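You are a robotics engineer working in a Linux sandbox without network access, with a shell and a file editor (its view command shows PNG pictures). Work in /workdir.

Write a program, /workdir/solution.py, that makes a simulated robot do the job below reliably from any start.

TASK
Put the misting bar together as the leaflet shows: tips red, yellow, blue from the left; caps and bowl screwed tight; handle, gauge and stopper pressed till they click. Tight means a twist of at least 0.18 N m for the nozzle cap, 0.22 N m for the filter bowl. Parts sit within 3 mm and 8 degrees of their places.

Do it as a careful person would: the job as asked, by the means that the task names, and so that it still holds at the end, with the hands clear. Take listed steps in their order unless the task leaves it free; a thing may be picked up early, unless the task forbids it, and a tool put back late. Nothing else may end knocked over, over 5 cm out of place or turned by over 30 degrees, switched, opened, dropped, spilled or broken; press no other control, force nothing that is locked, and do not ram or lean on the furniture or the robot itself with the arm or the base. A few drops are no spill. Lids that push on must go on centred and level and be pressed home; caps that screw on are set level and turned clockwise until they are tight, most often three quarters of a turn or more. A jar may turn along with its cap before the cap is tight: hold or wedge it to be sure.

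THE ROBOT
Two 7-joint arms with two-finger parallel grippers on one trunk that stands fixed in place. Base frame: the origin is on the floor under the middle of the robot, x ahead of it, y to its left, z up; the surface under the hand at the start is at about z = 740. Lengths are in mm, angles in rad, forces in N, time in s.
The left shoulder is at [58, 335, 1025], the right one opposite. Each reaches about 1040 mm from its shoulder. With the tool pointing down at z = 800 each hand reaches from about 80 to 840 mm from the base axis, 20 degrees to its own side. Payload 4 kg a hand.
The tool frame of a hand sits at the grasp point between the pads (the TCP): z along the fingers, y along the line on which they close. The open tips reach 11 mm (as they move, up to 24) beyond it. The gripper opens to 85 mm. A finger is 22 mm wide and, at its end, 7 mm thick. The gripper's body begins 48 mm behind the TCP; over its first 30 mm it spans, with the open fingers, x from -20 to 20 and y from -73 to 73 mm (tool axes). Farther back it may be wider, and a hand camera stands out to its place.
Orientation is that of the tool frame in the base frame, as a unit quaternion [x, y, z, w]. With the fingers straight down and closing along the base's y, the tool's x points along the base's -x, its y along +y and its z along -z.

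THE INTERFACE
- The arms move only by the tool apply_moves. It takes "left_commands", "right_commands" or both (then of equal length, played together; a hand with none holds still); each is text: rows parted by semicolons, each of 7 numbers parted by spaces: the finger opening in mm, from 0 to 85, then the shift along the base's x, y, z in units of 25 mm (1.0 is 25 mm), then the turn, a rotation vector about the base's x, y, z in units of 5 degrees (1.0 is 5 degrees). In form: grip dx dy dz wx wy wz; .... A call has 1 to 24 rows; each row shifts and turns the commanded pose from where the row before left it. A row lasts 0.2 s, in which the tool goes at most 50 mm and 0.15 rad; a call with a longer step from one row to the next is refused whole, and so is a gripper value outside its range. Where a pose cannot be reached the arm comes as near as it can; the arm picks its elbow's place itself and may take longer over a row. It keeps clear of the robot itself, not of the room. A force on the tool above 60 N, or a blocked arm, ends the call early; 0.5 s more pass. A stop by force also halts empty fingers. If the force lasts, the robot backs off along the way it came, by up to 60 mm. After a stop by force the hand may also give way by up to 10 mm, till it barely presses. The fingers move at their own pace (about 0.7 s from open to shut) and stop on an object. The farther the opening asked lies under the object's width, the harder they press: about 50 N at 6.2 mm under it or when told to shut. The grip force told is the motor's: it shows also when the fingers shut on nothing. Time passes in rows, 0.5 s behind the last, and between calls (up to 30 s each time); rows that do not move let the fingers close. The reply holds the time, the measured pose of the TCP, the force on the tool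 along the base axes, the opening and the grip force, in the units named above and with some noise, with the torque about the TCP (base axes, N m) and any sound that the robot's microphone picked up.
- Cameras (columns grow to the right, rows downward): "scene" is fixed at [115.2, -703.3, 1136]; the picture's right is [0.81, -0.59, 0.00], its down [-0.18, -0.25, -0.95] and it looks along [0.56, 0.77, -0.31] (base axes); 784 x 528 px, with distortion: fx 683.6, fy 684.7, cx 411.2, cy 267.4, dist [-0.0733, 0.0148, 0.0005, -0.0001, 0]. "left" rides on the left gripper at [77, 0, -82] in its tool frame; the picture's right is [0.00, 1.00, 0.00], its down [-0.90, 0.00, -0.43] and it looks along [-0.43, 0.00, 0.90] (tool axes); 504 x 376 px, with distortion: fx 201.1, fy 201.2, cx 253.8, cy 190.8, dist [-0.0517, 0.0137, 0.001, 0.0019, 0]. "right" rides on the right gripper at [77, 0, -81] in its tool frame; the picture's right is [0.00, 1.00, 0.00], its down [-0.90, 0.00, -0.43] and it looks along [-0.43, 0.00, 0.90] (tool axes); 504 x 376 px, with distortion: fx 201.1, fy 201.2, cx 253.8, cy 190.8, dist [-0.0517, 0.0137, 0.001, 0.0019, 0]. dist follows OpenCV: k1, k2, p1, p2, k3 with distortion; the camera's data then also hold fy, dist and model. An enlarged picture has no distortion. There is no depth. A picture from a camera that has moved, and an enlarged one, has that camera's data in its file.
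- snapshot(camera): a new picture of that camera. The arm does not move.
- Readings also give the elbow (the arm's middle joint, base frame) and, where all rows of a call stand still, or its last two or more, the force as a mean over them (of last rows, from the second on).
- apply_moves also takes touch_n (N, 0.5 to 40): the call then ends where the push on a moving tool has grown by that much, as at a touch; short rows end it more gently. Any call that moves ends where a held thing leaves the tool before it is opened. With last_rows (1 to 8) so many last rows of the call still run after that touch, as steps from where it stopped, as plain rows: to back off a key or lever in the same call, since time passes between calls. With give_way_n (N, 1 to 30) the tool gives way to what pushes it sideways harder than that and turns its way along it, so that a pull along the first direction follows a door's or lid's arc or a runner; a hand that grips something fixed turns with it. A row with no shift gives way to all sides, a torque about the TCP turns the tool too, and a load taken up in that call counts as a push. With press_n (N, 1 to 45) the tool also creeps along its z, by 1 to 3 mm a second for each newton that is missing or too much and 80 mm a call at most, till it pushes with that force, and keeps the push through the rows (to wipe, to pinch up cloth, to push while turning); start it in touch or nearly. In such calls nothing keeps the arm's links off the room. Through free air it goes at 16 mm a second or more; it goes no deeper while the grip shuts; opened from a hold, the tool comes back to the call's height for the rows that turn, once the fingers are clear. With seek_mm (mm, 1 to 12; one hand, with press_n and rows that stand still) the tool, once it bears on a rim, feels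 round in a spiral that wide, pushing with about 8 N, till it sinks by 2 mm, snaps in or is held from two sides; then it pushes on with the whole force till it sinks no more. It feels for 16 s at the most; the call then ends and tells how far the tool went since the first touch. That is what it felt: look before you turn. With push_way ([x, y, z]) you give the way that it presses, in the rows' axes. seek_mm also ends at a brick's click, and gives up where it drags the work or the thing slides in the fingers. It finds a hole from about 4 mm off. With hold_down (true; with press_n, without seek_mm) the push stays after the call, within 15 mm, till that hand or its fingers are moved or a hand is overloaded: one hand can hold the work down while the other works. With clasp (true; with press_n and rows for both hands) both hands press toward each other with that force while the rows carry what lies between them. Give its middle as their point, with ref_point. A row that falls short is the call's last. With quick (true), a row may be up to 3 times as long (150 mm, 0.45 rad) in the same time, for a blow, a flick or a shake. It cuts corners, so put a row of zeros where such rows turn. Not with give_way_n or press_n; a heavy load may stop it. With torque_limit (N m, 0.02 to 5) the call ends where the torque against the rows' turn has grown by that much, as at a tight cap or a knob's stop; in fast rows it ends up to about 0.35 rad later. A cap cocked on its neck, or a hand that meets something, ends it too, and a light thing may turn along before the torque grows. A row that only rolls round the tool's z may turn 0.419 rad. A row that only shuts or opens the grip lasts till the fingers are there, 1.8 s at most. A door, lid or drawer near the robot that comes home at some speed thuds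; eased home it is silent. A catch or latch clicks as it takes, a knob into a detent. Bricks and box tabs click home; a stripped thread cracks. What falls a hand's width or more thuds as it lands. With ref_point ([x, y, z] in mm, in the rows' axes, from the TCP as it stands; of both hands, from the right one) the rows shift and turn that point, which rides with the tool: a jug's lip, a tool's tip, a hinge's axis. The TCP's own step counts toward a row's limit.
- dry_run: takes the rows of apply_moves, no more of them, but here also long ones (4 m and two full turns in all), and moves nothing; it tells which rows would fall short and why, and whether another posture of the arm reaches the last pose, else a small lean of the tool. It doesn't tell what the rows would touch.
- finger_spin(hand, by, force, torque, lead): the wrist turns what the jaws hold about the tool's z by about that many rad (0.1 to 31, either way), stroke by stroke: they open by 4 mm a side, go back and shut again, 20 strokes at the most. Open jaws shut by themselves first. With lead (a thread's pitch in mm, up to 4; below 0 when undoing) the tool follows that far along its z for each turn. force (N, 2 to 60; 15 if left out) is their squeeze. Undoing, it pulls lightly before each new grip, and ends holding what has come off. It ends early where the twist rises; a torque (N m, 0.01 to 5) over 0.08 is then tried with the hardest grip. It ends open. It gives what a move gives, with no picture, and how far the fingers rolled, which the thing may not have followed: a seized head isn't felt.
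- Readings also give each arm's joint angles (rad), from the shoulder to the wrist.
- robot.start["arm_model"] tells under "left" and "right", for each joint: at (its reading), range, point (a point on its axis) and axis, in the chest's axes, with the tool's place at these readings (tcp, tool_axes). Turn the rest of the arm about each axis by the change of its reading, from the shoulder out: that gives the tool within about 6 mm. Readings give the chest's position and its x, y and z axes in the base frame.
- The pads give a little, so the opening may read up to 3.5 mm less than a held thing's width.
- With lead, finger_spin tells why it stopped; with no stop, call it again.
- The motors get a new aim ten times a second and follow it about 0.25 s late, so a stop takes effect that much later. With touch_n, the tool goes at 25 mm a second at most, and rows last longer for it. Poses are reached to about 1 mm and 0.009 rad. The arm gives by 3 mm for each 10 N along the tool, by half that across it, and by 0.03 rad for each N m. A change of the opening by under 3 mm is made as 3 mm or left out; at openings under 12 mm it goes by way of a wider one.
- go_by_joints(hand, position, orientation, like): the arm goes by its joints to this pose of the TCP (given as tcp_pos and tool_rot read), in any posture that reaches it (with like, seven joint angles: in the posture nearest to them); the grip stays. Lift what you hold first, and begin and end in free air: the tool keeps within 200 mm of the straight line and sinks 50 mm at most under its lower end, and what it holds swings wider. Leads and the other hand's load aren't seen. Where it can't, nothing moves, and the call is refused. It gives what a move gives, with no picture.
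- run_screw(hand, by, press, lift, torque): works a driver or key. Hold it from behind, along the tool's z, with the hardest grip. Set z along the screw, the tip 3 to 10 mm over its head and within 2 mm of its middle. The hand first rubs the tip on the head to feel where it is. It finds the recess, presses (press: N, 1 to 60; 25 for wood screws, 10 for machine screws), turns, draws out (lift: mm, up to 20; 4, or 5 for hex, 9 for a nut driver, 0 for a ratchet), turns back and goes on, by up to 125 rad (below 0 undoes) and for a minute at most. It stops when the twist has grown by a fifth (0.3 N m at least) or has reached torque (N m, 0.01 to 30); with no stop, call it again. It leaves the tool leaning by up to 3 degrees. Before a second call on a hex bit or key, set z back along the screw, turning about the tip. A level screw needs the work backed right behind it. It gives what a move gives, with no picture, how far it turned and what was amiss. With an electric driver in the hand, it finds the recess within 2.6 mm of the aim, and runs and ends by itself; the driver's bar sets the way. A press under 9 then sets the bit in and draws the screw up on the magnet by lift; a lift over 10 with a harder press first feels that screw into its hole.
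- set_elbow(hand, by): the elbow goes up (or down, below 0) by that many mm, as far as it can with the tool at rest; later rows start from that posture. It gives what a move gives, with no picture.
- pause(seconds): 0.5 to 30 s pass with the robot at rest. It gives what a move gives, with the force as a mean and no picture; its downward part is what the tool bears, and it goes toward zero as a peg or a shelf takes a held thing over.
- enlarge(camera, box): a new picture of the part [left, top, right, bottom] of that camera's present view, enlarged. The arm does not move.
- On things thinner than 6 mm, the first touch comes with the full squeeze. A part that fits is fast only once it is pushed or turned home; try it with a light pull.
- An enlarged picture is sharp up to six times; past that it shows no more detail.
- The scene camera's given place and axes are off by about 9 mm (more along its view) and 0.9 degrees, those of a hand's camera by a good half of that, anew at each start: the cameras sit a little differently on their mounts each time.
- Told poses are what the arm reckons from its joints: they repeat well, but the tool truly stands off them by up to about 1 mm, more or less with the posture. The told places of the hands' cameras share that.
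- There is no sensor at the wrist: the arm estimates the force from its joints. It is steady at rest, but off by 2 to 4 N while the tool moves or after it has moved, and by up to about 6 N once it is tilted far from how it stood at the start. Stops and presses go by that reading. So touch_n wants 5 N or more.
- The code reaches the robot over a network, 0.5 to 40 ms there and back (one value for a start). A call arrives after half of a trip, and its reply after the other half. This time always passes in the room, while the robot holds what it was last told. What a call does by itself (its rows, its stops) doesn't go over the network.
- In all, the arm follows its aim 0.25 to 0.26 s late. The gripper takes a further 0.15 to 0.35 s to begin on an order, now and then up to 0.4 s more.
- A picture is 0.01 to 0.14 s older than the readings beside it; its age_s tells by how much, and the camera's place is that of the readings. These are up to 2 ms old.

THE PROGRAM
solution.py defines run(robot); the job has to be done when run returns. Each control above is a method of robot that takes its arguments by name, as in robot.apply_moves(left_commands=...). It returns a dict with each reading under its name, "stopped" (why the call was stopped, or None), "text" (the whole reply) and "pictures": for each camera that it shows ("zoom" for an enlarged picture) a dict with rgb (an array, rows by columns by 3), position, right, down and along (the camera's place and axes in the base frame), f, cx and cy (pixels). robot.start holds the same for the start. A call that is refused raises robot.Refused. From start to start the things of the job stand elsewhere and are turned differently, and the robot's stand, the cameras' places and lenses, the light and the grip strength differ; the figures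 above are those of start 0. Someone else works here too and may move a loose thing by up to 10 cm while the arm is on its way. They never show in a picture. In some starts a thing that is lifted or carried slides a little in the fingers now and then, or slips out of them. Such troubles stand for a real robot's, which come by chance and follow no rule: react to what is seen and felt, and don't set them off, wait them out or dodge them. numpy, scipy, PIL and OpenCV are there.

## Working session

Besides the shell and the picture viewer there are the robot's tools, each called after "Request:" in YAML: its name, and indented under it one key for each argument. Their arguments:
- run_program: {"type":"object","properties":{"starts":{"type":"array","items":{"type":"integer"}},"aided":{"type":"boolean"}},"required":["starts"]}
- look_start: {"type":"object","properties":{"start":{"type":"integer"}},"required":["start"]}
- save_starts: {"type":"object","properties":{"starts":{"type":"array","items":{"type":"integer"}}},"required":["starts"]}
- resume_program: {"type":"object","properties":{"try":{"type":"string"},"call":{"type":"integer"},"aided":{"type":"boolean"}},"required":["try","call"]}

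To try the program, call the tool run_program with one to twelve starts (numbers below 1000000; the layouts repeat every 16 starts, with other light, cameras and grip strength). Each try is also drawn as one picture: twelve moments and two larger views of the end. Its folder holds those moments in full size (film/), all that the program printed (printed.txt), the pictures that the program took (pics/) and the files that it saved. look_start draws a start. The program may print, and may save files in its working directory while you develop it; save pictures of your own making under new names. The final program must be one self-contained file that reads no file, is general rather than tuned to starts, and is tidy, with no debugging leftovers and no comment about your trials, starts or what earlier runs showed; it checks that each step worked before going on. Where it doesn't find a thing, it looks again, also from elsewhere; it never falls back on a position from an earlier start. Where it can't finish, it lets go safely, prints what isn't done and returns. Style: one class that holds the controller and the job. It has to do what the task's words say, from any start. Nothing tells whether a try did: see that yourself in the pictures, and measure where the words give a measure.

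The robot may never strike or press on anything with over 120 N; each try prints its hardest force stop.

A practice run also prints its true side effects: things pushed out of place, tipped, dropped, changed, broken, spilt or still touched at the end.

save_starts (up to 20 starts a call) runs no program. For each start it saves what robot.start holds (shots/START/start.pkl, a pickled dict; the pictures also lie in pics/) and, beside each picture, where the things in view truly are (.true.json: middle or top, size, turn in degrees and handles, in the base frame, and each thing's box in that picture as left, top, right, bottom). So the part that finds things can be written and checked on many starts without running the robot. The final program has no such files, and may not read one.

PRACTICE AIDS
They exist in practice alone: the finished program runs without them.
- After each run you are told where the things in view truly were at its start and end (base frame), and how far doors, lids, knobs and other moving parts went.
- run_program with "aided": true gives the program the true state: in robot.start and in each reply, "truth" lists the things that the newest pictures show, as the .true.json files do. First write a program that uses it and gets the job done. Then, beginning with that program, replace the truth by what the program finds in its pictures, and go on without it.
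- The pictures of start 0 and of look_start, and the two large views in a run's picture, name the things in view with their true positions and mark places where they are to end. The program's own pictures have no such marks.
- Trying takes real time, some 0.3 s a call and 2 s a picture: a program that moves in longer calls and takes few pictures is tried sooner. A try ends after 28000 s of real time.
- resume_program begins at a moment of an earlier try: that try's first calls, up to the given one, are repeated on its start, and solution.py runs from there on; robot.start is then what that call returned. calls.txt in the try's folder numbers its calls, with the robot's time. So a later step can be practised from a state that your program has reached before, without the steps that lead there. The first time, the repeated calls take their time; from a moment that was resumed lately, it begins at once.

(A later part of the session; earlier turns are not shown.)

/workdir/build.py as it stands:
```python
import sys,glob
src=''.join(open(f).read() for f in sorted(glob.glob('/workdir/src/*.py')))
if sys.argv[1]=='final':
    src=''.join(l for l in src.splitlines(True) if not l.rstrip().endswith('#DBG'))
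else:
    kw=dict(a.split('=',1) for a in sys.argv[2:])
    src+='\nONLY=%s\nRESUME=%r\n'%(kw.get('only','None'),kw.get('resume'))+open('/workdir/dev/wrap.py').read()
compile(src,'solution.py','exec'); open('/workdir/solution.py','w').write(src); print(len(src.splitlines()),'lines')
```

```bash
cd /workdir && cat src/f_job.py
```

```text
# ---------------------------------------------------------------- the job

ATTEMPTS = 14
GIVE = 0.3  # mm that the arm gives for each newton along the tool
STROKE = 240.0
PARKING = {hand: pose(yawed(60 * side) @ DOWN, [330, 430 * side, 1080]) for hand, side in SIDES.items()}
# Place, yaw and forward tilt of the left hand as it surveys the table; the right hand mirrors them.
LOOKOUTS = [((440, 400, 1080), 25, 0), ((700, 280, 1060), 0, 15), ((470, 130, 1080), 0, 0)]
TILES = [[left, top, left + 200, top + 149] for top in (0, 105) for left in (0, 152, 304)]


class MistingBarJob:
    """Drives the robot, one hand at a time, and carries out the leaflet's steps.

    A step that doesn't go as planned raises RuntimeError; the part is then looked for and taken afresh.
    """

    def __init__(self, robot):
        self.robot, self.readings = robot, dict(robot.start)
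        self.openings = dict.fromkeys(HANDS, 85.0)
        self.mounts = dict.fromkeys(HANDS, np.zeros(6))
        self.gains = {hand: white_balance(robot.start["pictures"][hand]["rgb"]) for hand in HANDS}
        self.load = None  # the part in the fingers, in the tool's frame
        self.surveys, self.clicked = 0, False
        self.bar, self.ground = None, np.full(MAP_SIZE, TABLE + 150, np.float32)
        self.loose, self.fitted, self.done = [], {}, set()
        self.lost_at = self.dropped_at = None
        self.tried = []  # the ways that were taken in the present step
        self.first_views = {}
        for self.hand in HANDS:
            self.first_views[self.hand] = self.view(robot.start["pictures"][self.hand])

    # ------------------------------------------------------------ readings and moves

    def call(self, name, **arguments):
        reply = getattr(self.robot, name)(**arguments)
        self.readings.update(reply)
        self.clicked |= any(line.startswith("heard") and "snap" in line for line in reply["text"].splitlines())
        return reply

    def reading(self, name):
        return np.array(self.readings[f"{self.hand}_{name}"], float)

    def tool(self):
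        return pose(Rotation.from_quat(self.reading("tool_rot")).as_matrix(), self.reading("tcp_pos"))

    def roll(self):
        return np.degrees(self.reading("joint angles")[6]) + 180

    def rows(self, poses):
        rows = (row(self.openings[self.hand], a, b) for a, b in zip(poses, poses[1:]))
        return {f"{self.hand}_commands": ";".join(rows)}

    def stand(self, rows, **options):
        self.call("apply_moves", **self.rows([self.tool()] * (rows + 1)), **options)

    def grip(self, opening):
        self.openings[self.hand] = opening
        self.stand(1)

    def holds(self, width):
        """Whether the fingers press on something of this width; spread inside the ring they feel nothing."""
        return (-4.5 < self.reading("opening") - width < 2.5 and self.reading("grip_force") > 5
                or width == FROM_INSIDE.width)

    def follow(self, path, stride=45.0, **options):
        """Moves the tool through the poses; tells whether a force stopped it on the way."""
        ahead = short_steps(self.tool(), path, stride)[1:]
        for _ in range(2 * len(ahead) + 1):
            poses = short_steps(self.tool(), ahead[:21], 49)[:24]
            stopped = self.call("apply_moves", **self.rows(poses + poses[-1:]), **options)["stopped"]
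            if self.load and not self.holds(self.load.width):
                self.lost_at, self.dropped_at, self.load = self.tool().t, self.tool().t, None
                raise RuntimeError("the part slipped out of the fingers")
            if stopped and "left the tool" not in stopped:
                return True
            if not stopped and apart(self.tool(), poses[-1]) > 16:
                raise RuntimeError("the arm fell short")
            gaps = [apart(self.tool() if stopped else poses[-1], stop) for stop in ahead[:21]]
            ahead = ahead[int(np.argmin(gaps or [0])) + (not stopped):]
            if not ahead:
                break
        return False

    def sink(self, goal, force, leeway, stride=4.0):
        """Lowers the tool to the goal or to a touch, and tells how far above the goal it ends.

        A touch that comes more than the leeway too early counts only if it comes again at the same height.
        """
        last = np.inf
        for _ in range(6):
            over = shifted(goal, (self.tool().t[2] - goal.t[2] - 2) * UP)
            self.follow([over, goal], stride, touch_n=force)
            gap = self.tool().t[2] - goal.t[2]
            log('sink', gap, self.reading('contact_force'))  #DBG
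            if gap < leeway or abs(gap - last) < 1.3:
                break
            last = gap
            self.follow([shifted(goal, (gap + 5) * UP)])
        return gap

    def heights(self, without=None):
        things = [thing for thing in self.loose + list(self.fitted.values()) if thing is not without]
        return stamp(self.ground.copy(), things)

    def path(self, start, goal, roll, load, heights, other_way=False):
        points = [BODY_POINTS[::3], finger_points(50)[::15], finger_points(0)[::30]]
        points += [placed(load, load.shape.few[:80])] if load else []
        return route(self.hand, start, goal, roll, np.concatenate(points), heights, other_way)

    def in_reach(self, path):
        poses = [self.tool()]
        for stop in path:
            poses += [stop] if apart(stop, poses[-1]) > 0.2 else []
        try:
            return len(poses) == 1 or "every row is in reach" in self.call("dry_run", **self.rows(poses))["text"]
        except self.robot.Refused:
            return False

    def travel(self, goal, opening=None):
        """Takes the tool to a pose, over whatever stands in between."""
        heights = margins(self.heights())[-1]
        paths = (self.path(self.tool(), goal, self.roll(), self.load, heights, way) for way in (False, True))
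        path = next(filter(self.in_reach, paths), None)
        if path is None:
            raise RuntimeError("the arm can't get there")
        if opening is not None:
            self.openings[self.hand] = opening
        if self.follow(path):
            raise RuntimeError("the arm met something")

    def park(self, afresh=False):
        """Takes the hand out of the way; afresh also brings the arm back to its first posture."""
        parking = PARKING[self.hand]
        if apart(self.tool(), parking) > 20:
            with suppress(RuntimeError):
                self.travel(parking, 85)
        if apart(self.tool(), parking) > 20 or afresh:
            with suppress(RuntimeError):
                self.follow([raised(self.hand, self.tool(), 1000)])
            self.call("go_by_joints", hand=self.hand, position=parking.t.tolist(),
                      orientation=Rotation.from_matrix(parking.R).as_quat().tolist(),
                      like=self.first_views[self.hand].joints.tolist())

    def use(self, hand):
        if hand != self.hand:
            self.park()
            self.hand = hand

    def can_go(self, way, part, heights):
        """Whether the arm reaches all along a way."""
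        over = hover(way.take, part) if part else way.take
        path = self.path(self.tool(), over, self.roll(), None, heights) + [way.take]
        if way.put:
            load = Record(shape=part.shape, **vars(compose(inverse(way.take), part)))
            path += self.path(way.take, hover(way.put, entry=way.target.entry), posture(self.hand, way.take)[2],
                              load, heights) + [way.put]
        return self.in_reach(path)

    def choose(self, ways, part=None):
        """The cheapest way that the arm can go, if possible an untried one, with its hand in use; or None."""
        def cost(way):
            return way.cost + 1.5 * sum(alike(way, other) for other in self.tried if part)

        heights, ways = margins(self.heights())[-1], sorted(ways, key=cost)
        for hand in dict.fromkeys(way.hand for way in sorted(ways, key=lambda way: cost(way) + 0.6 * (way.hand != self.hand))):
            self.use(hand)
            for afresh, patience in ((False, 2), (True, 16)):
                if afresh:
                    self.park(afresh)
                left = [way for way in ways if way.hand == hand]
                while left and patience:
                    way = left[0]
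                    if self.can_go(way, part, heights):
                        log('way', way.hand, way.cost, 'failed', afresh, patience, way.take, way.put)  #DBG
                        self.tried.append(Record(take=way.take, put=way.put))
                        return way
                    log('dry', way.hand, way.cost, way.take, way.put, self.readings['text'][:300])  #DBG
                    left, patience = [other for other in left if not alike(way, other)], patience - 1
        return None

    def go_to_one(self, ways, part=None, opening=85):
        """Goes to the cheapest of these poses that is in reach, or hovers there over a part."""
        way = self.choose(ways, part)
        if way is None:
            raise RuntimeError("no hand reaches the place")
        self.travel(hover(way.take, part) if part else way.take, opening)
        return way

    # ------------------------------------------------------------ looking

    def view(self, picture):
        view = read_picture(picture, self.gains[self.hand])
        view.hand, view.tool, view.joints = self.hand, self.tool(), self.reading("joint angles")
        view.blockers = np.concatenate([finger_boxes(self.reading("opening")), BODY_BOXES[:1]]) + [-2, 2]
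        remount(view, self.mounts[self.hand])
        return view

    def enlarged(self, box):
        return self.view(self.call("enlarge", camera=self.hand, box=[int(side) for side in box])["pictures"]["zoom"])

    def look(self, point, size):
        """An enlarged view around a point that shows about size mm from top to bottom."""
        first, tool = self.first_views[self.hand], self.tool()
        point = placed(first.tool, (point - tool.t) @ tool.R)
        frame = np.array(first.soft.shape[1::-1])
        half = np.clip(size * pixels_per_mm(first, point) / frame[1], 0.17, 1) * frame / 2
        centre = np.clip(project(first, point), half, frame - half)
        return self.enlarged(np.r_[centre - half, centre + half])

    def look_round(self, point, distance, take_views, *maybe_there):
        """Views of a point from two sides, with the arm also keeping clear of things that may be there."""
        views, known = [], self.loose
        self.loose = known + list(maybe_there)
        try:
            for _ in range(2):
                self.go_to_one(vantages(point, distance, margins(self.heights()), views[-1:]))
                views += take_views()
        finally:
            self.loose = known
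        return views

    def tiles(self):
        return [self.enlarged(box) for box in TILES]

    def survey(self):
        """Looks over the whole table, each time from other places, and finds the bar, the trays and the parts."""
        shift = np.array([[0, 0, 0], [-40, 70, -40], [40, -50, -30]])[self.surveys % 3]
        self.surveys += 1
        overviews, tiles = [], []
        for hand in sorted(HANDS, key=lambda hand: hand != self.hand):
            self.use(hand)
            for place, yaw, tilt in LOOKOUTS:
                self.travel(pose(tilted(-tilt) @ yawed(yaw * SIDES[hand]) @ DOWN, (place + shift) * [1, SIDES[hand], 1]), 85)
                overviews.append(self.view(self.call("snapshot", camera=hand)["pictures"][hand]))
                tiles += self.tiles()
        if self.bar is None:
            self.locate_bar(tiles, overviews)
        bare = height_map(self.bar, [])
        found = [find_behind(overviews, overviews + tiles, self.bar, name, bare) for name in SURROUNDINGS]
        log('surroundings', found)  #DBG
        self.ground, self.loose = height_map(self.bar, [thing for thing in found if thing]), []
        self.loose = find_parts(tiles, list(self.fitted.values()), self.heights())
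        log('parts', self.loose)  #DBG

    def locate_bar(self, tiles, overviews):
        """Finds the bar, and from views of its ports all round also how the cameras truly sit on the hands."""
        bar, close_views = find_bar(tiles), []

        def adjust(bar, names, reach):
            marks = port_marks(tiles + close_views, bar, names, reach) if bar else []
            if len(marks) < 6:
                raise RuntimeError("the bar isn't to be seen")
            bar, self.mounts = calibrate(marks, bar)
            log('calibrated', len(marks), bar, self.mounts)  #DBG
            for view in tiles + overviews + close_views + list(self.first_views.values()):
                remount(view, self.mounts[view.hand])
            return bar

        bar = adjust(bar, ("drain", "gauge", "filter"), 16)
        for hand in sorted(HANDS, key=lambda hand: hand != self.hand):
            self.use(hand)
            ports = sorted((station(bar, name).t + PORT_HEIGHT * UP for name in ("nozzle 3", "nozzle 1", "valve")),
                           key=lambda point: -SIDES[hand] * point[1])
            for yaw, distance in ((50, 290), (140, 230), (230, 250)):
                with suppress(RuntimeError):
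                    self.travel(vantage(ports[0], yawed(yaw * SIDES[hand]) @ DOWN, distance))
                    close_views += [self.look(point, 190) for point in ports[:2]]
        self.bar = adjust(adjust(bar, STATIONS, 4.5), STATIONS, 2)

    def look_for_lost(self, point):
        """Looks round a point for the parts that are missing."""
        self.lost_at = None
        with suppress(RuntimeError):
            views = self.look_round(np.r_[point[:2], TABLE + 15], 300, self.tiles)
            found = find_parts(views, self.loose + list(self.fitted.values()), self.heights())
            log('found nearby', found)  #DBG
            self.loose += found

    def parts_for(self, seat):
        """The loose parts that fit a seat; a lost one is looked for where it was, then everywhere, then on the seat."""
        if self.lost_at is not None:
            self.look_for_lost(self.lost_at)
        if not any(part.name == seat.name for part in self.loose):
            self.survey()
        parts = [part for part in self.loose if part.name == seat.name]
        if not parts:
            self.lost_at = seat.t
            raise RuntimeError("it isn't to be seen")
        return parts

    def lose(self, part):
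        self.lost_at = middle(part)
        self.replace(part)

    def replace(self, part, by=None):
        """Notes that a loose part lies otherwise than was thought, or that it is gone."""
        self.loose = [other for other in self.loose if other is not part] + [by] * (by is not None)

    def confirm(self, part, take):
        """Looks at the part under the hand; returns it and the tool's pose for it, as it truly lies."""
        seen = recognise(part, [self.look(middle(part), part.shape.span + 25)], self.heights(part))
        log('confirm', part, seen)  #DBG
< truncated lines 304-351 >
...(1.5, [4, 4, 8]), (3.5, 2.5, 1.8, 1.2, 1, 1))
        log('seated', seat, part, part.evidence, is_seated(part, seat))  #DBG
        if part.score < 0.5 or not is_seated(part, seat):
            views = self.look_round(middle(seat), 210, lambda: [self.look(middle(seat), seat.shape.span + 45)], seat)
            part = find_perched(seat, views, heights)
            log('perched', part, is_seated(part, seat))  #DBG
        return part if part.score > 0.5 else None

    # ------------------------------------------------------------ handling the parts

    def plan(self, parts, seat):
        """The best of these parts to take and the way to move it: to the seat, or first to a better position."""
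        maps = [margins(self.heights(part)) for part in parts]
        ways = [transfers(part, [aim_at(seat)], room) for part, room in zip(parts, maps)]
        for limit in (6, np.inf):
            for k in sorted(range(len(parts)), key=lambda k: cheapest(ways[k])):
                if limit > 6:
                    ways[k] = sorted(ways[k] + detours(parts[k], aim_at(seat), maps[k]), key=lambda way: way.cost)
                way = self.choose([way for way in ways[k] if way.cost < limit], parts[k])
                if way:
                    return parts[k], way
        return self.plan_to_make_room(parts[0])

    def plan_to_make_room(self, part):
        """A neighbour that hems a part in, and the way to move it aside."""
        def distance(other):
            return np.linalg.norm(middle(other) - middle(part))

        for other in sorted(self.loose, key=distance):
            if 0 < distance(other) < 90 and other.name not in ("green tip", "ring"):
                maps = margins(self.heights(other))
                way = self.choose(transfers(other, lay_bys(other.name, self.heights()), maps), other)
                if way:
                    return other, way
        self.lose(part)
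        raise RuntimeError("no hand gets hold of it")

    def take(self, part, way):
        grip = way.grip
        self.travel(hover(way.take, part), grip.near)
        part, way.take = self.confirm(part, way.take)
        leeway = 3 + grip.beyond
        free = self.sink(shifted(way.take, -grip.beyond * UP), 8, leeway, 5) < leeway
        if free:
            self.grip(grip.tight)
        log('gripped', free, grip.width, self.reading('opening'), self.reading('grip_force'), self.tool().t - way.take.t)  #DBG
        if not (free and self.holds(grip.width)):
            self.let_go(grip, part)
            self.lose(part)
            raise RuntimeError("the fingers didn't get hold of it")
        self.replace(part)
        held = compose(inverse(way.take), part)
        held.t += (way.take.t - self.tool().t) @ way.take.R * [1, 0, 1]
        self.load = Record(name=part.name, shape=part.shape, width=grip.width, grip=grip, **vars(held))
        self.follow([shifted(self.tool(), 12 * UP)], 6)

    def let_go(self, grip, part=None):
        self.load = None
        self.grip(grip.loose)
        self.follow([hover(self.tool(), part)], 20)

    def put(self, way):
        """Sets the load in its target, aiming by sight and going down by touch."""
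        target, beyond = way.target, 6.0
        leeway = np.clip(0.4 * target.entry, 3.5, 7)
        for attempt in range(2):
            self.travel(hover(landing(way.put, self.load, target), entry=target.entry))
            self.measure_load()
            shift = self.true_shift(target.base) if target.base else np.zeros(3)
            goal = landing(self.tool(), self.load, shifted(target, shift))
            if angle(goal.R[:, 2], way.put.R[:, 2]) > 17:
                raise RuntimeError("it has swung in the fingers")
            self.follow([shifted(goal, (target.entry + 14) * UP), shifted(goal, (target.entry + 7) * UP)], 20)
            gap = self.sink(shifted(goal, -beyond * UP), 6, beyond + leeway, 2.5) - beyond
            if gap > leeway and target.entry:
                self.stand(2, press_n=8, seek_mm=4, push_way=[0, 0, -1])
                log('seek', self.tool().t - goal.t, self.tool())  #DBG
                gap = self.tool().t[2] - goal.t[2]
            log('put', target.name, attempt, 'gap', gap)  #DBG
            if 1.3 - beyond < gap < leeway or not target.base:
                return
            self.follow([hover(self.tool())], 20)
        raise RuntimeError("it doesn't go in")

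    def carry_clear(self, way):
        """Takes the load over the open table, or else back to where it came from, turned as it was taken."""
        for spot in (free_spot(self.heights()), way.take.t):
            with suppress(RuntimeError):
                return self.travel(hover(pose(way.take.R, np.r_[spot[:2], way.take.t[2]])))

    def move(self, part, way):
        """Carries a part to the way's target."""
        self.take(part, way)
        try:
            self.put(way)
        except RuntimeError:
            if self.load:
                self.carry_clear(way)
            raise
        self.let_go(way.grip, way.target)
        if way.target.base is None:
            self.loose.append(resting(part.name, way.target.R, middle(way.target), TABLE))

    def lay_ring_flat(self, ring):
        """Takes the ring by its wall to the open table, where the fingers can get inside it."""
        ways = transfers(ring, lay_bys("ring", self.heights()), margins(self.heights(ring)), ring_pinches())
        way = self.choose(ways, ring)
        self.move(*((ring, way) if way else self.plan_to_make_room(ring)))

    def raise_ring(self, ring):
        """Tips the ring on its post, where it lies too snug to be taken by its wall."""
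        way = self.go_to_one(ring_presses(ring, margins(self.heights(ring))), ring, 55)
        seen, press = self.confirm(ring, way.take)
        self.grip(0)
        self.follow([shifted(press, 16 * UP), shifted(press, 11 * UP)], 20)
        self.sink(press, 7, 2, 1.2)
        self.follow([shifted(self.tool(), 3 * unit((press.t - seen.t) * [1, 1, 0]) + 15 * UP), hover(press)], 15)
        self.grip(55)
        view, heights = self.look(middle(seen), 75), self.heights(seen)
        tipped = shifted(way.outcome, seen.t - ring.t)
        options = [fit_part(guess, [view], heights, spread([3, 3, 0.8], [4, 4, 0.1]), (4, 3, 2, 1.2, 1))
                   for guess in (sweep([tipped], [view], flat_shifts(4, 1), heights)[0], seen)]
        best = max(options, key=lambda option: option.score)
        best.leaning = True
        log('tipped', options)  #DBG
        self.replace(seen, best)

    def bring(self, seat):
        """Gets a part one step nearer to a seat; tells whether it may now be on it."""
        if self.lost_at is not None and np.linalg.norm((self.lost_at - seat.t)[:2]) < 45:
            self.lost_at = None
            return True
        parts = self.parts_for(seat)
        if seat.name == "ring" and is_on_post(parts[0]):
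            self.raise_ring(parts[0])
        elif seat.name == "ring" and (parts[0].leaning or not is_level(parts[0])):
            self.lay_ring_flat(parts[0])
        else:
            part, way = self.plan(parts, seat)
            self.move(part, way)
            return way.target.base is not None
        return False

    def check(self, step):
        """Sees that a fitted part sits in its place; if not, it counts as loose again."""
        seat = self.fitted[step]
        part = self.inspect(seat)
        if part and is_seated(part, seat):
            return
        del self.fitted[step]
        self.done.discard(step)
        if part:
            self.loose.append(part)
            raise RuntimeError(f"the {seat.name} sits askew")
        self.look_for_lost(seat.t)
        raise RuntimeError(f"the {seat.name} isn't in its place")

    def check_after_drop(self):
        """Sees that a falling part has knocked off none of those that sit loosely on the bar."""
        uppermost = {where: (name, where) for name, where in STEPS if (name, where) in self.done}
        for step in uppermost.values():
            if step[0] not in FASTENED and np.linalg.norm((self.fitted[step].t - self.dropped_at)[:2]) < 110:
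                self.check(step)
        self.dropped_at = None

    def free_the_hand(self):
        """Sets down what the hand may still hold, and lifts it clear."""
        with suppress(RuntimeError):
            if self.load:
                self.sink(shifted(self.tool(), (TABLE - self.tool().t[2]) * UP), 7, 0, 6)
        with suppress(RuntimeError):
            if self.load:
                self.lost_at = placed(self.tool(), middle(self.load))
                self.let_go(self.load.grip)
            elif self.reading("grip_force") > 5 and self.reading("opening") > 3:
                self.lost_at = self.tool().t
                self.grip(min(self.reading("opening") + OPEN_BY + 3, 85))
            self.follow([raised(self.hand, self.tool(), TABLE + 170)], 20)

    def twist_by(self, degrees, stride, rest=0, **options):
        """Turns the tool clockwise about the vertical; tells how far it got."""
        count, start = int(abs(degrees) / stride) + 1, self.tool()
        poses = [pose(R @ start.R, start.t) for R in yawed(np.linspace(0, -degrees, count + 1))]
        self.call("apply_moves", **self.rows(poses + poses[-1:] * rest), **options)
        return degrees / 2 + wrapped(heading(start.R[:, 0]) - heading(self.tool().R[:, 0]) - degrees / 2)

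    def felt_twist(self, count):
        """The twist that the arm reads, as a mean over small turns."""
        twists = []
        for _ in range(count):
            self.twist_by(3, 4, rest=2)
            twists.append(self.reading("ft_torque")[2])
        log('twists', str(np.round(twists, 2).tolist()), self.reading('grip_force'))  #DBG
        return np.mean(twists)

    def screw(self, seat):
        """Turns a part down its thread, stroke by stroke, until it resists with more than the twist asked for."""
        (needed, squeeze), width = THREADS[seat.name], KINDS[seat.name].grips[0][0]
        top = seat.t + seat.shape.bounds[2, 1] * UP
        grips = pose(yawed(BEARINGS) @ DOWN, np.tile(top + (tip_reach(width) - 18) * UP, (len(BEARINGS), 1)))
        way = self.go_to_one(visits(grips, width + 14, margins(self.heights(seat))), seat, width + 14)
        centre, turned, twist_felt = way.take.t + self.true_shift(seat), 0.0, 0.0
        while twist_felt < 1.15 * needed and turned < 2 * THREAD_TURN:
            self.twist_by(SIDES[self.hand] * (180 - self.roll()) - STROKE / 2 - 25, 22)
            sunk = THREAD_DEPTH * min(turned / THREAD_TURN, 1)
            self.follow([pose(yawed(swing_and_yaw(self.tool().R)[1]) @ DOWN, centre - sunk * UP)], 12)
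            self.grip(squeeze)
            if not self.holds(width):
                raise RuntimeError("it isn't on its thread")
            wanted = np.clip(THREAD_TURN + 15 - turned, 45, STROKE)
            stroke = self.twist_by(wanted, 13, press_n=4, torque_limit=0.45)
            turned += max(stroke, 30)
            log('stroke', wanted, stroke, turned, self.tool().t, self.reading('ft_torque'), self.roll())  #DBG
            if turned > THREAD_TURN or stroke < wanted - 10:
                self.twist_by(8, 2)
                twist_felt = self.felt_twist(6)
                self.grip(width + 14)
                twist_felt -= self.felt_twist(6)
                log('twist', twist_felt)  #DBG
            self.grip(width + 14)
        self.follow([hover(self.tool(), seat)], 20)
        if twist_felt < 1.15 * needed:
            raise RuntimeError("it doesn't get tight")
        seat.t = seat.base.t + (KINDS[seat.name].seat - THREAD_DEPTH) * UP

    def click(self, seat):
        """Presses on a part with the closed fingers, each time harder, until it has clicked."""
        top = seat.t + CLICKS[seat.name] * UP
        turns = seat.R @ yawed([0, 180] if seat.name == "handle" else BEARINGS) @ DOWN
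        R = (turn(np.radians([0, -10, -20])[:, None] * seat.R[:, 1])[:, None] @ turns).reshape(-1, 3, 3)
        presses = pose(R, top - tip_reach(0) * R[:, :, 2])
        ways = visits(presses, 0, margins(self.heights(seat)), angle(R[:, :, 2], -UP) / 4)
        press = shifted(self.go_to_one(ways, seat, 0).take, self.true_shift(seat))
        for force, deeper in ((30, 0), (45, 0), (45, 3)):
            if not self.clicked:
                self.follow([shifted(press, 20 * UP), shifted(press, 12 * UP)], 20)
                self.sink(shifted(press, -4 * UP), 7, 7, 2.5)
                self.stand(6, press_n=force, push_way=[0, 0, -1])
                log('pressed', force, self.clicked, self.tool().t - press.t, self.reading('contact_force'))  #DBG
                levels = np.r_[np.linspace(0, -deeper, 4), np.linspace(-deeper, GIVE * force, 5)]
                self.call("apply_moves", **self.rows([shifted(press, level * UP) for level in levels]))
        self.follow([shifted(press, 15 * UP), hover(press, seat)], 15)
        if not self.clicked:
            raise RuntimeError("it doesn't click")
        self.grip(55)

    def advance(self, step):
        """Takes a step of the leaflet further, if all goes well to its end."""
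        name, where = step
        if self.dropped_at is not None:
            self.check_after_drop()
        if step not in self.fitted:
            seat = seat_of(self.bar, name, where)
            if name.endswith("tip"):
                seat.base = self.fitted["strainer", where]
            if not self.bring(seat):
                return
            self.fitted[step] = seat
        self.check(step)
        if name in FASTENED:
            (self.screw if name in THREADS else self.click)(self.fitted[step])
            self.check(step)
        self.done.add(step)

    def run(self):
        for self.hand in HANDS:
            self.park()
        for _ in range(3):
            if self.bar is None:
                with suppress(RuntimeError, self.robot.Refused):
                    self.survey()
        self.work()

    def work(self):
        attempts, last = dict.fromkeys(STEPS, ATTEMPTS * bool(self.bar)), None
        while True:
            firsts = {where: (name, where) for name, where in STEPS[::-1] if (name, where) not in self.done}
            step = next((step for step in STEPS if step in firsts.values() and attempts[step]), None)
            if step is None:
                break
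            if step != last:
                last, self.tried, self.clicked = step, [], False
            attempts[step] -= 1
            try:
                self.advance(step)
            except (RuntimeError, self.robot.Refused) as mishap:
                print(f"{step[0]} for {step[1]}: {mishap}")
                self.free_the_hand()
        with suppress(self.robot.Refused):
            self.park()
        left = [f"{name} at {where}" for name, where in STEPS if (name, where) not in self.done]
        print("Not done: " + ", ".join(left) if left else "The misting bar is complete.")


def run(robot):
    MistingBarJob(robot).run()
```

```bash
cd /workdir && grep -A14 CRASH /tmp/smoke_start0/log.txt | grep -E "Error|line" | sort | uniq -c | sort -rn | head -20; cat dev/wrap.py; sed -n 300,352p src/f_job.py
```

```text
     14 TypeError: read_dial() takes 2 positional arguments but 3 were given
     14   File "/workdir/dev/smoke.py", line 38, in take
     14   File "/tmp/smoke_start0/s.py", line 1930, in advance
     14   File "/tmp/smoke_start0/s.py", line 1821, in advance
     14   File "/tmp/smoke_start0/s.py", line 1705, in bring
     14   File "/tmp/smoke_start0/s.py", line 1658, in move

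# ======================= development wrapper
import os, sys, pickle, time, traceback
np.set_printoptions(precision=1, suppress=True, linewidth=200)
_J = Record(job=None, n=0, truth=[], file=None, metas=[], t0=time.time())
_TN = {'strainer': 'nozzle strainer', 'cap': 'nozzle cap', 'ring': 'sealing ring', 'cartridge': 'filter cartridge', 'bowl': 'filter bowl', 'handle': 'valve handle', 'stopper': 'drain stopper', 'gauge': 'pressure gauge'}
def _fmt(a):
    if isinstance(a, Record):
        if hasattr(a, 'shape') and hasattr(a, 'name'):
            c = middle(a); s = '<%s %s t%.0f h%.0f s%.2f' % (a.name, c, angle(a.R[:, 2], UP), heading(a.R[:, 0]), getattr(a, 'score', 0))
            T = [t for t in _J.truth if t['name'] == _TN.get(a.name, a.name.replace(' tip', ' spray tip'))]
            if T and a.name in KINDS and a.shape.span == KINDS[a.name].shape.span:
                t = min(T, key=lambda t: np.linalg.norm(c - t['centre'])); s += ' |err%s t%d y%d' % (c - t['centre'], t['tilt'], t['yaw'])
            return s + '>'
        return '(%s sl%.0f@%.0f yaw%.0f)' % (a.t, angle(a.R[:, 2], -UP), heading(a.R[:, 2]), swing_and_yaw(a.R)[1]) if a.R[2, 2] < .99 else '(%s h%.2f)' % (a.t, heading(a.R[:, 0]))
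    if isinstance(a, dict): return str({k: (v[:3], np.degrees(v[3:]).round(2).tolist()) for k, v in a.items()})
    if isinstance(a, list): return '[' + ('\n      ' if len(a) > 2 else ' ').join(map(_fmt, a)) + ']'
    if isinstance(a, float): return '%.2f' % a
    return str(a)
def log(*a):
    j = _J.job
    print('%d %.0fs %s' % (_J.n, j.readings['time'], getattr(j, 'hand', '?')[0]), *map(_fmt, a), file=_J.file)
class Dev(MistingBarJob):
    def call(self, name, **kw):
        _J.n += 1
        try: r = MistingBarJob.call(self, name, **kw)
        except self.robot.Refused as e:
            log('REFUSED', name, str(e)[:300]); raise
        if r.get('truth') is not None and name in ('snapshot', 'enlarge'):
            names = {(t['name'], *t['centre']) for t in r['truth']}
            _J.truth = (_J.truth if _J.keep else []) + r['truth']
        extra = [l for l in r['text'].split('\n') if l.startswith('heard') or 'out of reach' in l]
        if name != 'dry_run' and (r['stopped'] and 'as much as was asked' not in r['stopped'] or extra): log('  !', name, (r['stopped'] or '')[:90], str(extra)[:250], self.tool())
        return r
    def view(self, picture):
        v = MistingBarJob.view(self, picture); v.n = _J.n
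        _J.metas.append(dict(n=_J.n, hand=v.hand, tool=v.tool, blockers=v.blockers, mount=self.mounts[v.hand], gains=self.gains[v.hand], truth=self.readings.get('truth'), joints=v.joints,
                             pic={k: x for k, x in picture.items() if k != 'rgb'}, load=self.load and (self.load.name, self.load.R, self.load.t)))
        return v
    def survey(self):
        _J.keep = True; _J.truth = []; log('SURVEY')
        try: MistingBarJob.survey(self)
        finally: _J.keep = False
    def snapshot_state(self, tag):
        light = lambda t: (t.name, t.R, t.t, getattr(t, 'leaning', False))
        st = dict(n=_J.n, hand=self.hand, openings=self.openings, mounts=self.mounts, gains=self.gains, surveys=self.surveys, bar=self.bar, ground=(self.ground * 20).astype(np.uint16),
                  loose=[light(t) for t in self.loose], fitted={k: light(t) for k, t in self.fitted.items()}, done=self.done, lost_at=self.lost_at,
                  first={h: Record(**{k: x for k, x in vars(v).items() if k not in ('soft', 'tones')}) for h, v in self.first_views.items()})
        import gzip
        with gzip.open('state%04d.pkl.gz' % _J.n, 'wb', 1) as f: pickle.dump(st, f)
        pickle.dump(_J.metas, open('metas.pkl', 'wb'))
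    def restore(self, robot, path):
        import gzip
        st = pickle.load(gzip.open(path)); self.robot, self.readings, self.load = robot, dict(robot.start), None
        def heavy(n, R, t, l):
            p = make(n, KINDS[n].shape, R, t); p.leaning = l; return p
        for k in ('hand', 'openings', 'mounts', 'gains', 'surveys', 'bar', 'done', 'lost_at'): setattr(self, k, st[k])
        self.ground = st['ground'].astype(np.float32) / 20; self.loose = [heavy(*t) for t in st['loose']]; self.fitted = {k: heavy(*t) for k, t in st['fitted'].items()}
        self.done, self.dropped_at, self.tried, self.clicked = set(self.done), None, [], False
        self.first_views = st['first']; _J.n = st['n']
        for v in self.first_views.values(): v.soft = np.zeros((376, 504, 3), np.uint16)
    def advance(self, step):
        if ONLY and step[1] not in ONLY[_J.start % len(ONLY)]: return
        if step != getattr(_J, 'step', None):
            _J.step = step; self.snapshot_state(step); log('=== STEP', *step, 'real %.0f cpu %.0f' % (time.time() - _J.t0, time.process_time()))
        try: MistingBarJob.advance(self, step)
        except (RuntimeError, self.robot.Refused): raise
        except Exception:
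            log('CRASH', traceback.format_exc()); raise RuntimeError('CRASH ' + traceback.format_exc()[-150:])
_print = print
def print(*a, file=None, **k):
    _print(*a, file=_J.file, **k)
    if file is None: _J.said.append(' '.join(map(str, a)))
def run(robot):
    _J.file = open('log.txt', 'w', buffering=1); _J.keep = False; _J.said = []; _J.start = int(os.getcwd().split('start')[-1].split('_')[0])
    job = _J.job = Dev.__new__(Dev)
    try:
        if RESUME: job.restore(robot, RESUME); job.work()
        else: job.__init__(robot); job.run()
    except Exception:
        log('CRASH', traceback.format_exc()); _J.said.append(traceback.format_exc()[-400:])
    pickle.dump(_J.metas, open('metas.pkl', 'wb')); log('END real %.0f cpu %.0f' % (time.time() - _J.t0, time.process_time()))
    _print('%d mishaps; %s' % (len(_J.said) - 1, _J.said[-1][:400] if not ONLY else ''))
    def confirm(self, part, take):
        """Looks at the part under the hand; returns it and the tool's pose for it, as it truly lies."""
        seen = recognise(part, [self.look(middle(part), part.shape.span + 25)], self.heights(part))
        log('confirm', part, seen)  #DBG
        if seen.score < 0.42:
            self.lose(part)
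            raise RuntimeError("it isn't where it was")
        self.replace(part, seen)
        corrected = compose(seen, compose(inverse(part), take))
        if apart(corrected, take) > 18 or np.linalg.norm(middle(seen) - middle(part)) > 5:
            raise RuntimeError("it lies otherwise than it seemed")
        return seen, corrected

    def true_shift(self, base):
        """By how much a thing on the bar is off its reckoned place, as this hand sees it from here."""
        view = self.look(base.t + min(base.shape.bounds[2, 1], PORT_HEIGHT) * UP, np.ptp(base.shape.bounds[0]) + 30)
        view.slack = 0.1
        if self.load:
            points = placed(self.load, self.load.shape.few)
            view.blockers = np.concatenate([view.blockers, [np.c_[points.min(0) - 1, points.max(0) + 1]]])
        above = [part for part in self.fitted.values() if part.t[2] > base.t[2] and part.shape is not base.shape]
        heights = stamp(np.full(MAP_SIZE, TABLE, np.float32), above)
        seen = refine(base, [view], spread([1.5, 1.5, 0.2], 0.1), (3, 2, 1.4, 1, 0.8), heights)
        log('base', base.name, seen.t - base.t, seen.score, seen.evidence)  #DBG
        return (seen.t - base.t) * [1, 1, 0] * (seen.score > 0.4 and seen.evidence > 0.05)

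    def look_at_load(self):
        """A view of the part in the fingers, in the tool's frame."""
        tool = self.tool()
        view = self.look(placed(tool, middle(self.load)), self.load.shape.span + 20)
        view.eye, view.axes = (view.eye - tool.t) @ tool.R, tool.R.T @ view.axes
        view.tool, view.slack = pose(np.eye(3), np.zeros(3)), 0.1
        return view

    def measure_load(self):
        """Sees how the part sits in the fingers; if it seems to have slid, once more against another background."""
        start, views = self.tool(), [self.look_at_load()]
        seen = find_held(self.load, views)
        log('load', *[Record(**{**vars(p), **vars(compose(start, p))}) for p in (self.load, seen)], 'shift', middle(seen) - middle(self.load), 'turn', np.degrees(twist(seen.R @ self.load.R.T)))  #DBG
        if seen.score < 0.5 or apart(seen, self.load) > 11:
            self.follow([raised(self.hand, start, start.t[2] + 80)], 20)
            seen = find_held(self.load, views + [self.look_at_load()])
            log('again', *[Record(**{**vars(p), **vars(compose(self.tool(), p))}) for p in (seen,)], 'shift', middle(seen) - middle(self.load), 'turn', np.degrees(twist(seen.R @ self.load.R.T)))  #DBG
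            self.follow([start], 20)
        if seen.score > 0.5:
            self.load.R, self.load.t = seen.R, seen.t

    def inspect(self, seat):
        """The part on a seat, as seen from here or, if in doubt, from two other sides; None if it isn't there."""
        heights = self.heights(seat)
        view = self.look(middle(seat), seat.shape.span + 25)
        part = fit_part(seat, [view], heights, spread(1.5, [4, 4, 8]), (3.5, 2.5, 1.8, 1.2, 1, 1))
        log('seated', seat, part, part.evidence, is_seated(part, seat))  #DBG
```

```bash
cd /workdir && sed -n 30,42p dev/smoke.py; grep -n "read_dial" src/*.py
```

```text
    def enlarge(s,camera,box): assert 0<=box[0]<box[2]<=504 and 0<=box[1]<box[3]<=376,box; return s.rep(pictures={'zoom':s.pic(camera)})
    def snapshot(s,camera): return s.rep(pictures={camera:s.pic(camera)})
_refine,_sweep,_dial=refine,sweep,read_dial
def refine(thing,*a,**k):
    r=_refine(thing,*a,**k); r.R,r.t,r.score=thing.R,thing.t,(.9 if random.random()>flaky else .2); return r
def sweep(things,views,shifts,*a): return _sweep(things,views,shifts*0,*a)
def read_dial(g,v): R,s=g.R,g.score; _dial(g,v); g.R,g.score=R,s
_take,_screw=Dev.take,Dev.screw
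def take(self,part,way): W[0]=way.grip.width; _take(self,part,way)
def screw(self,seat): W[0]=KINDS[seat.name].grips[0][0]; _screw(self,seat); W[0]=0
Dev.take,Dev.screw=take,screw
def find_parts(views,known,h):
    out=[]
src/d_search.py:167:def read_dial(gauge, views, spin):
src/d_search.py:191:        read_dial(part, views, spin)
```

```bash
cd /workdir && sed -i 's/def read_dial(g,v): R,s=g.R,g.score; _dial(g,v)/def read_dial(g,v,*a): R,s=g.R,g.score; _dial(g,v,*a)/' dev/smoke.py && python3 build.py dev && rm -rf runs/019*/pics
```

```text
1947 lines
```

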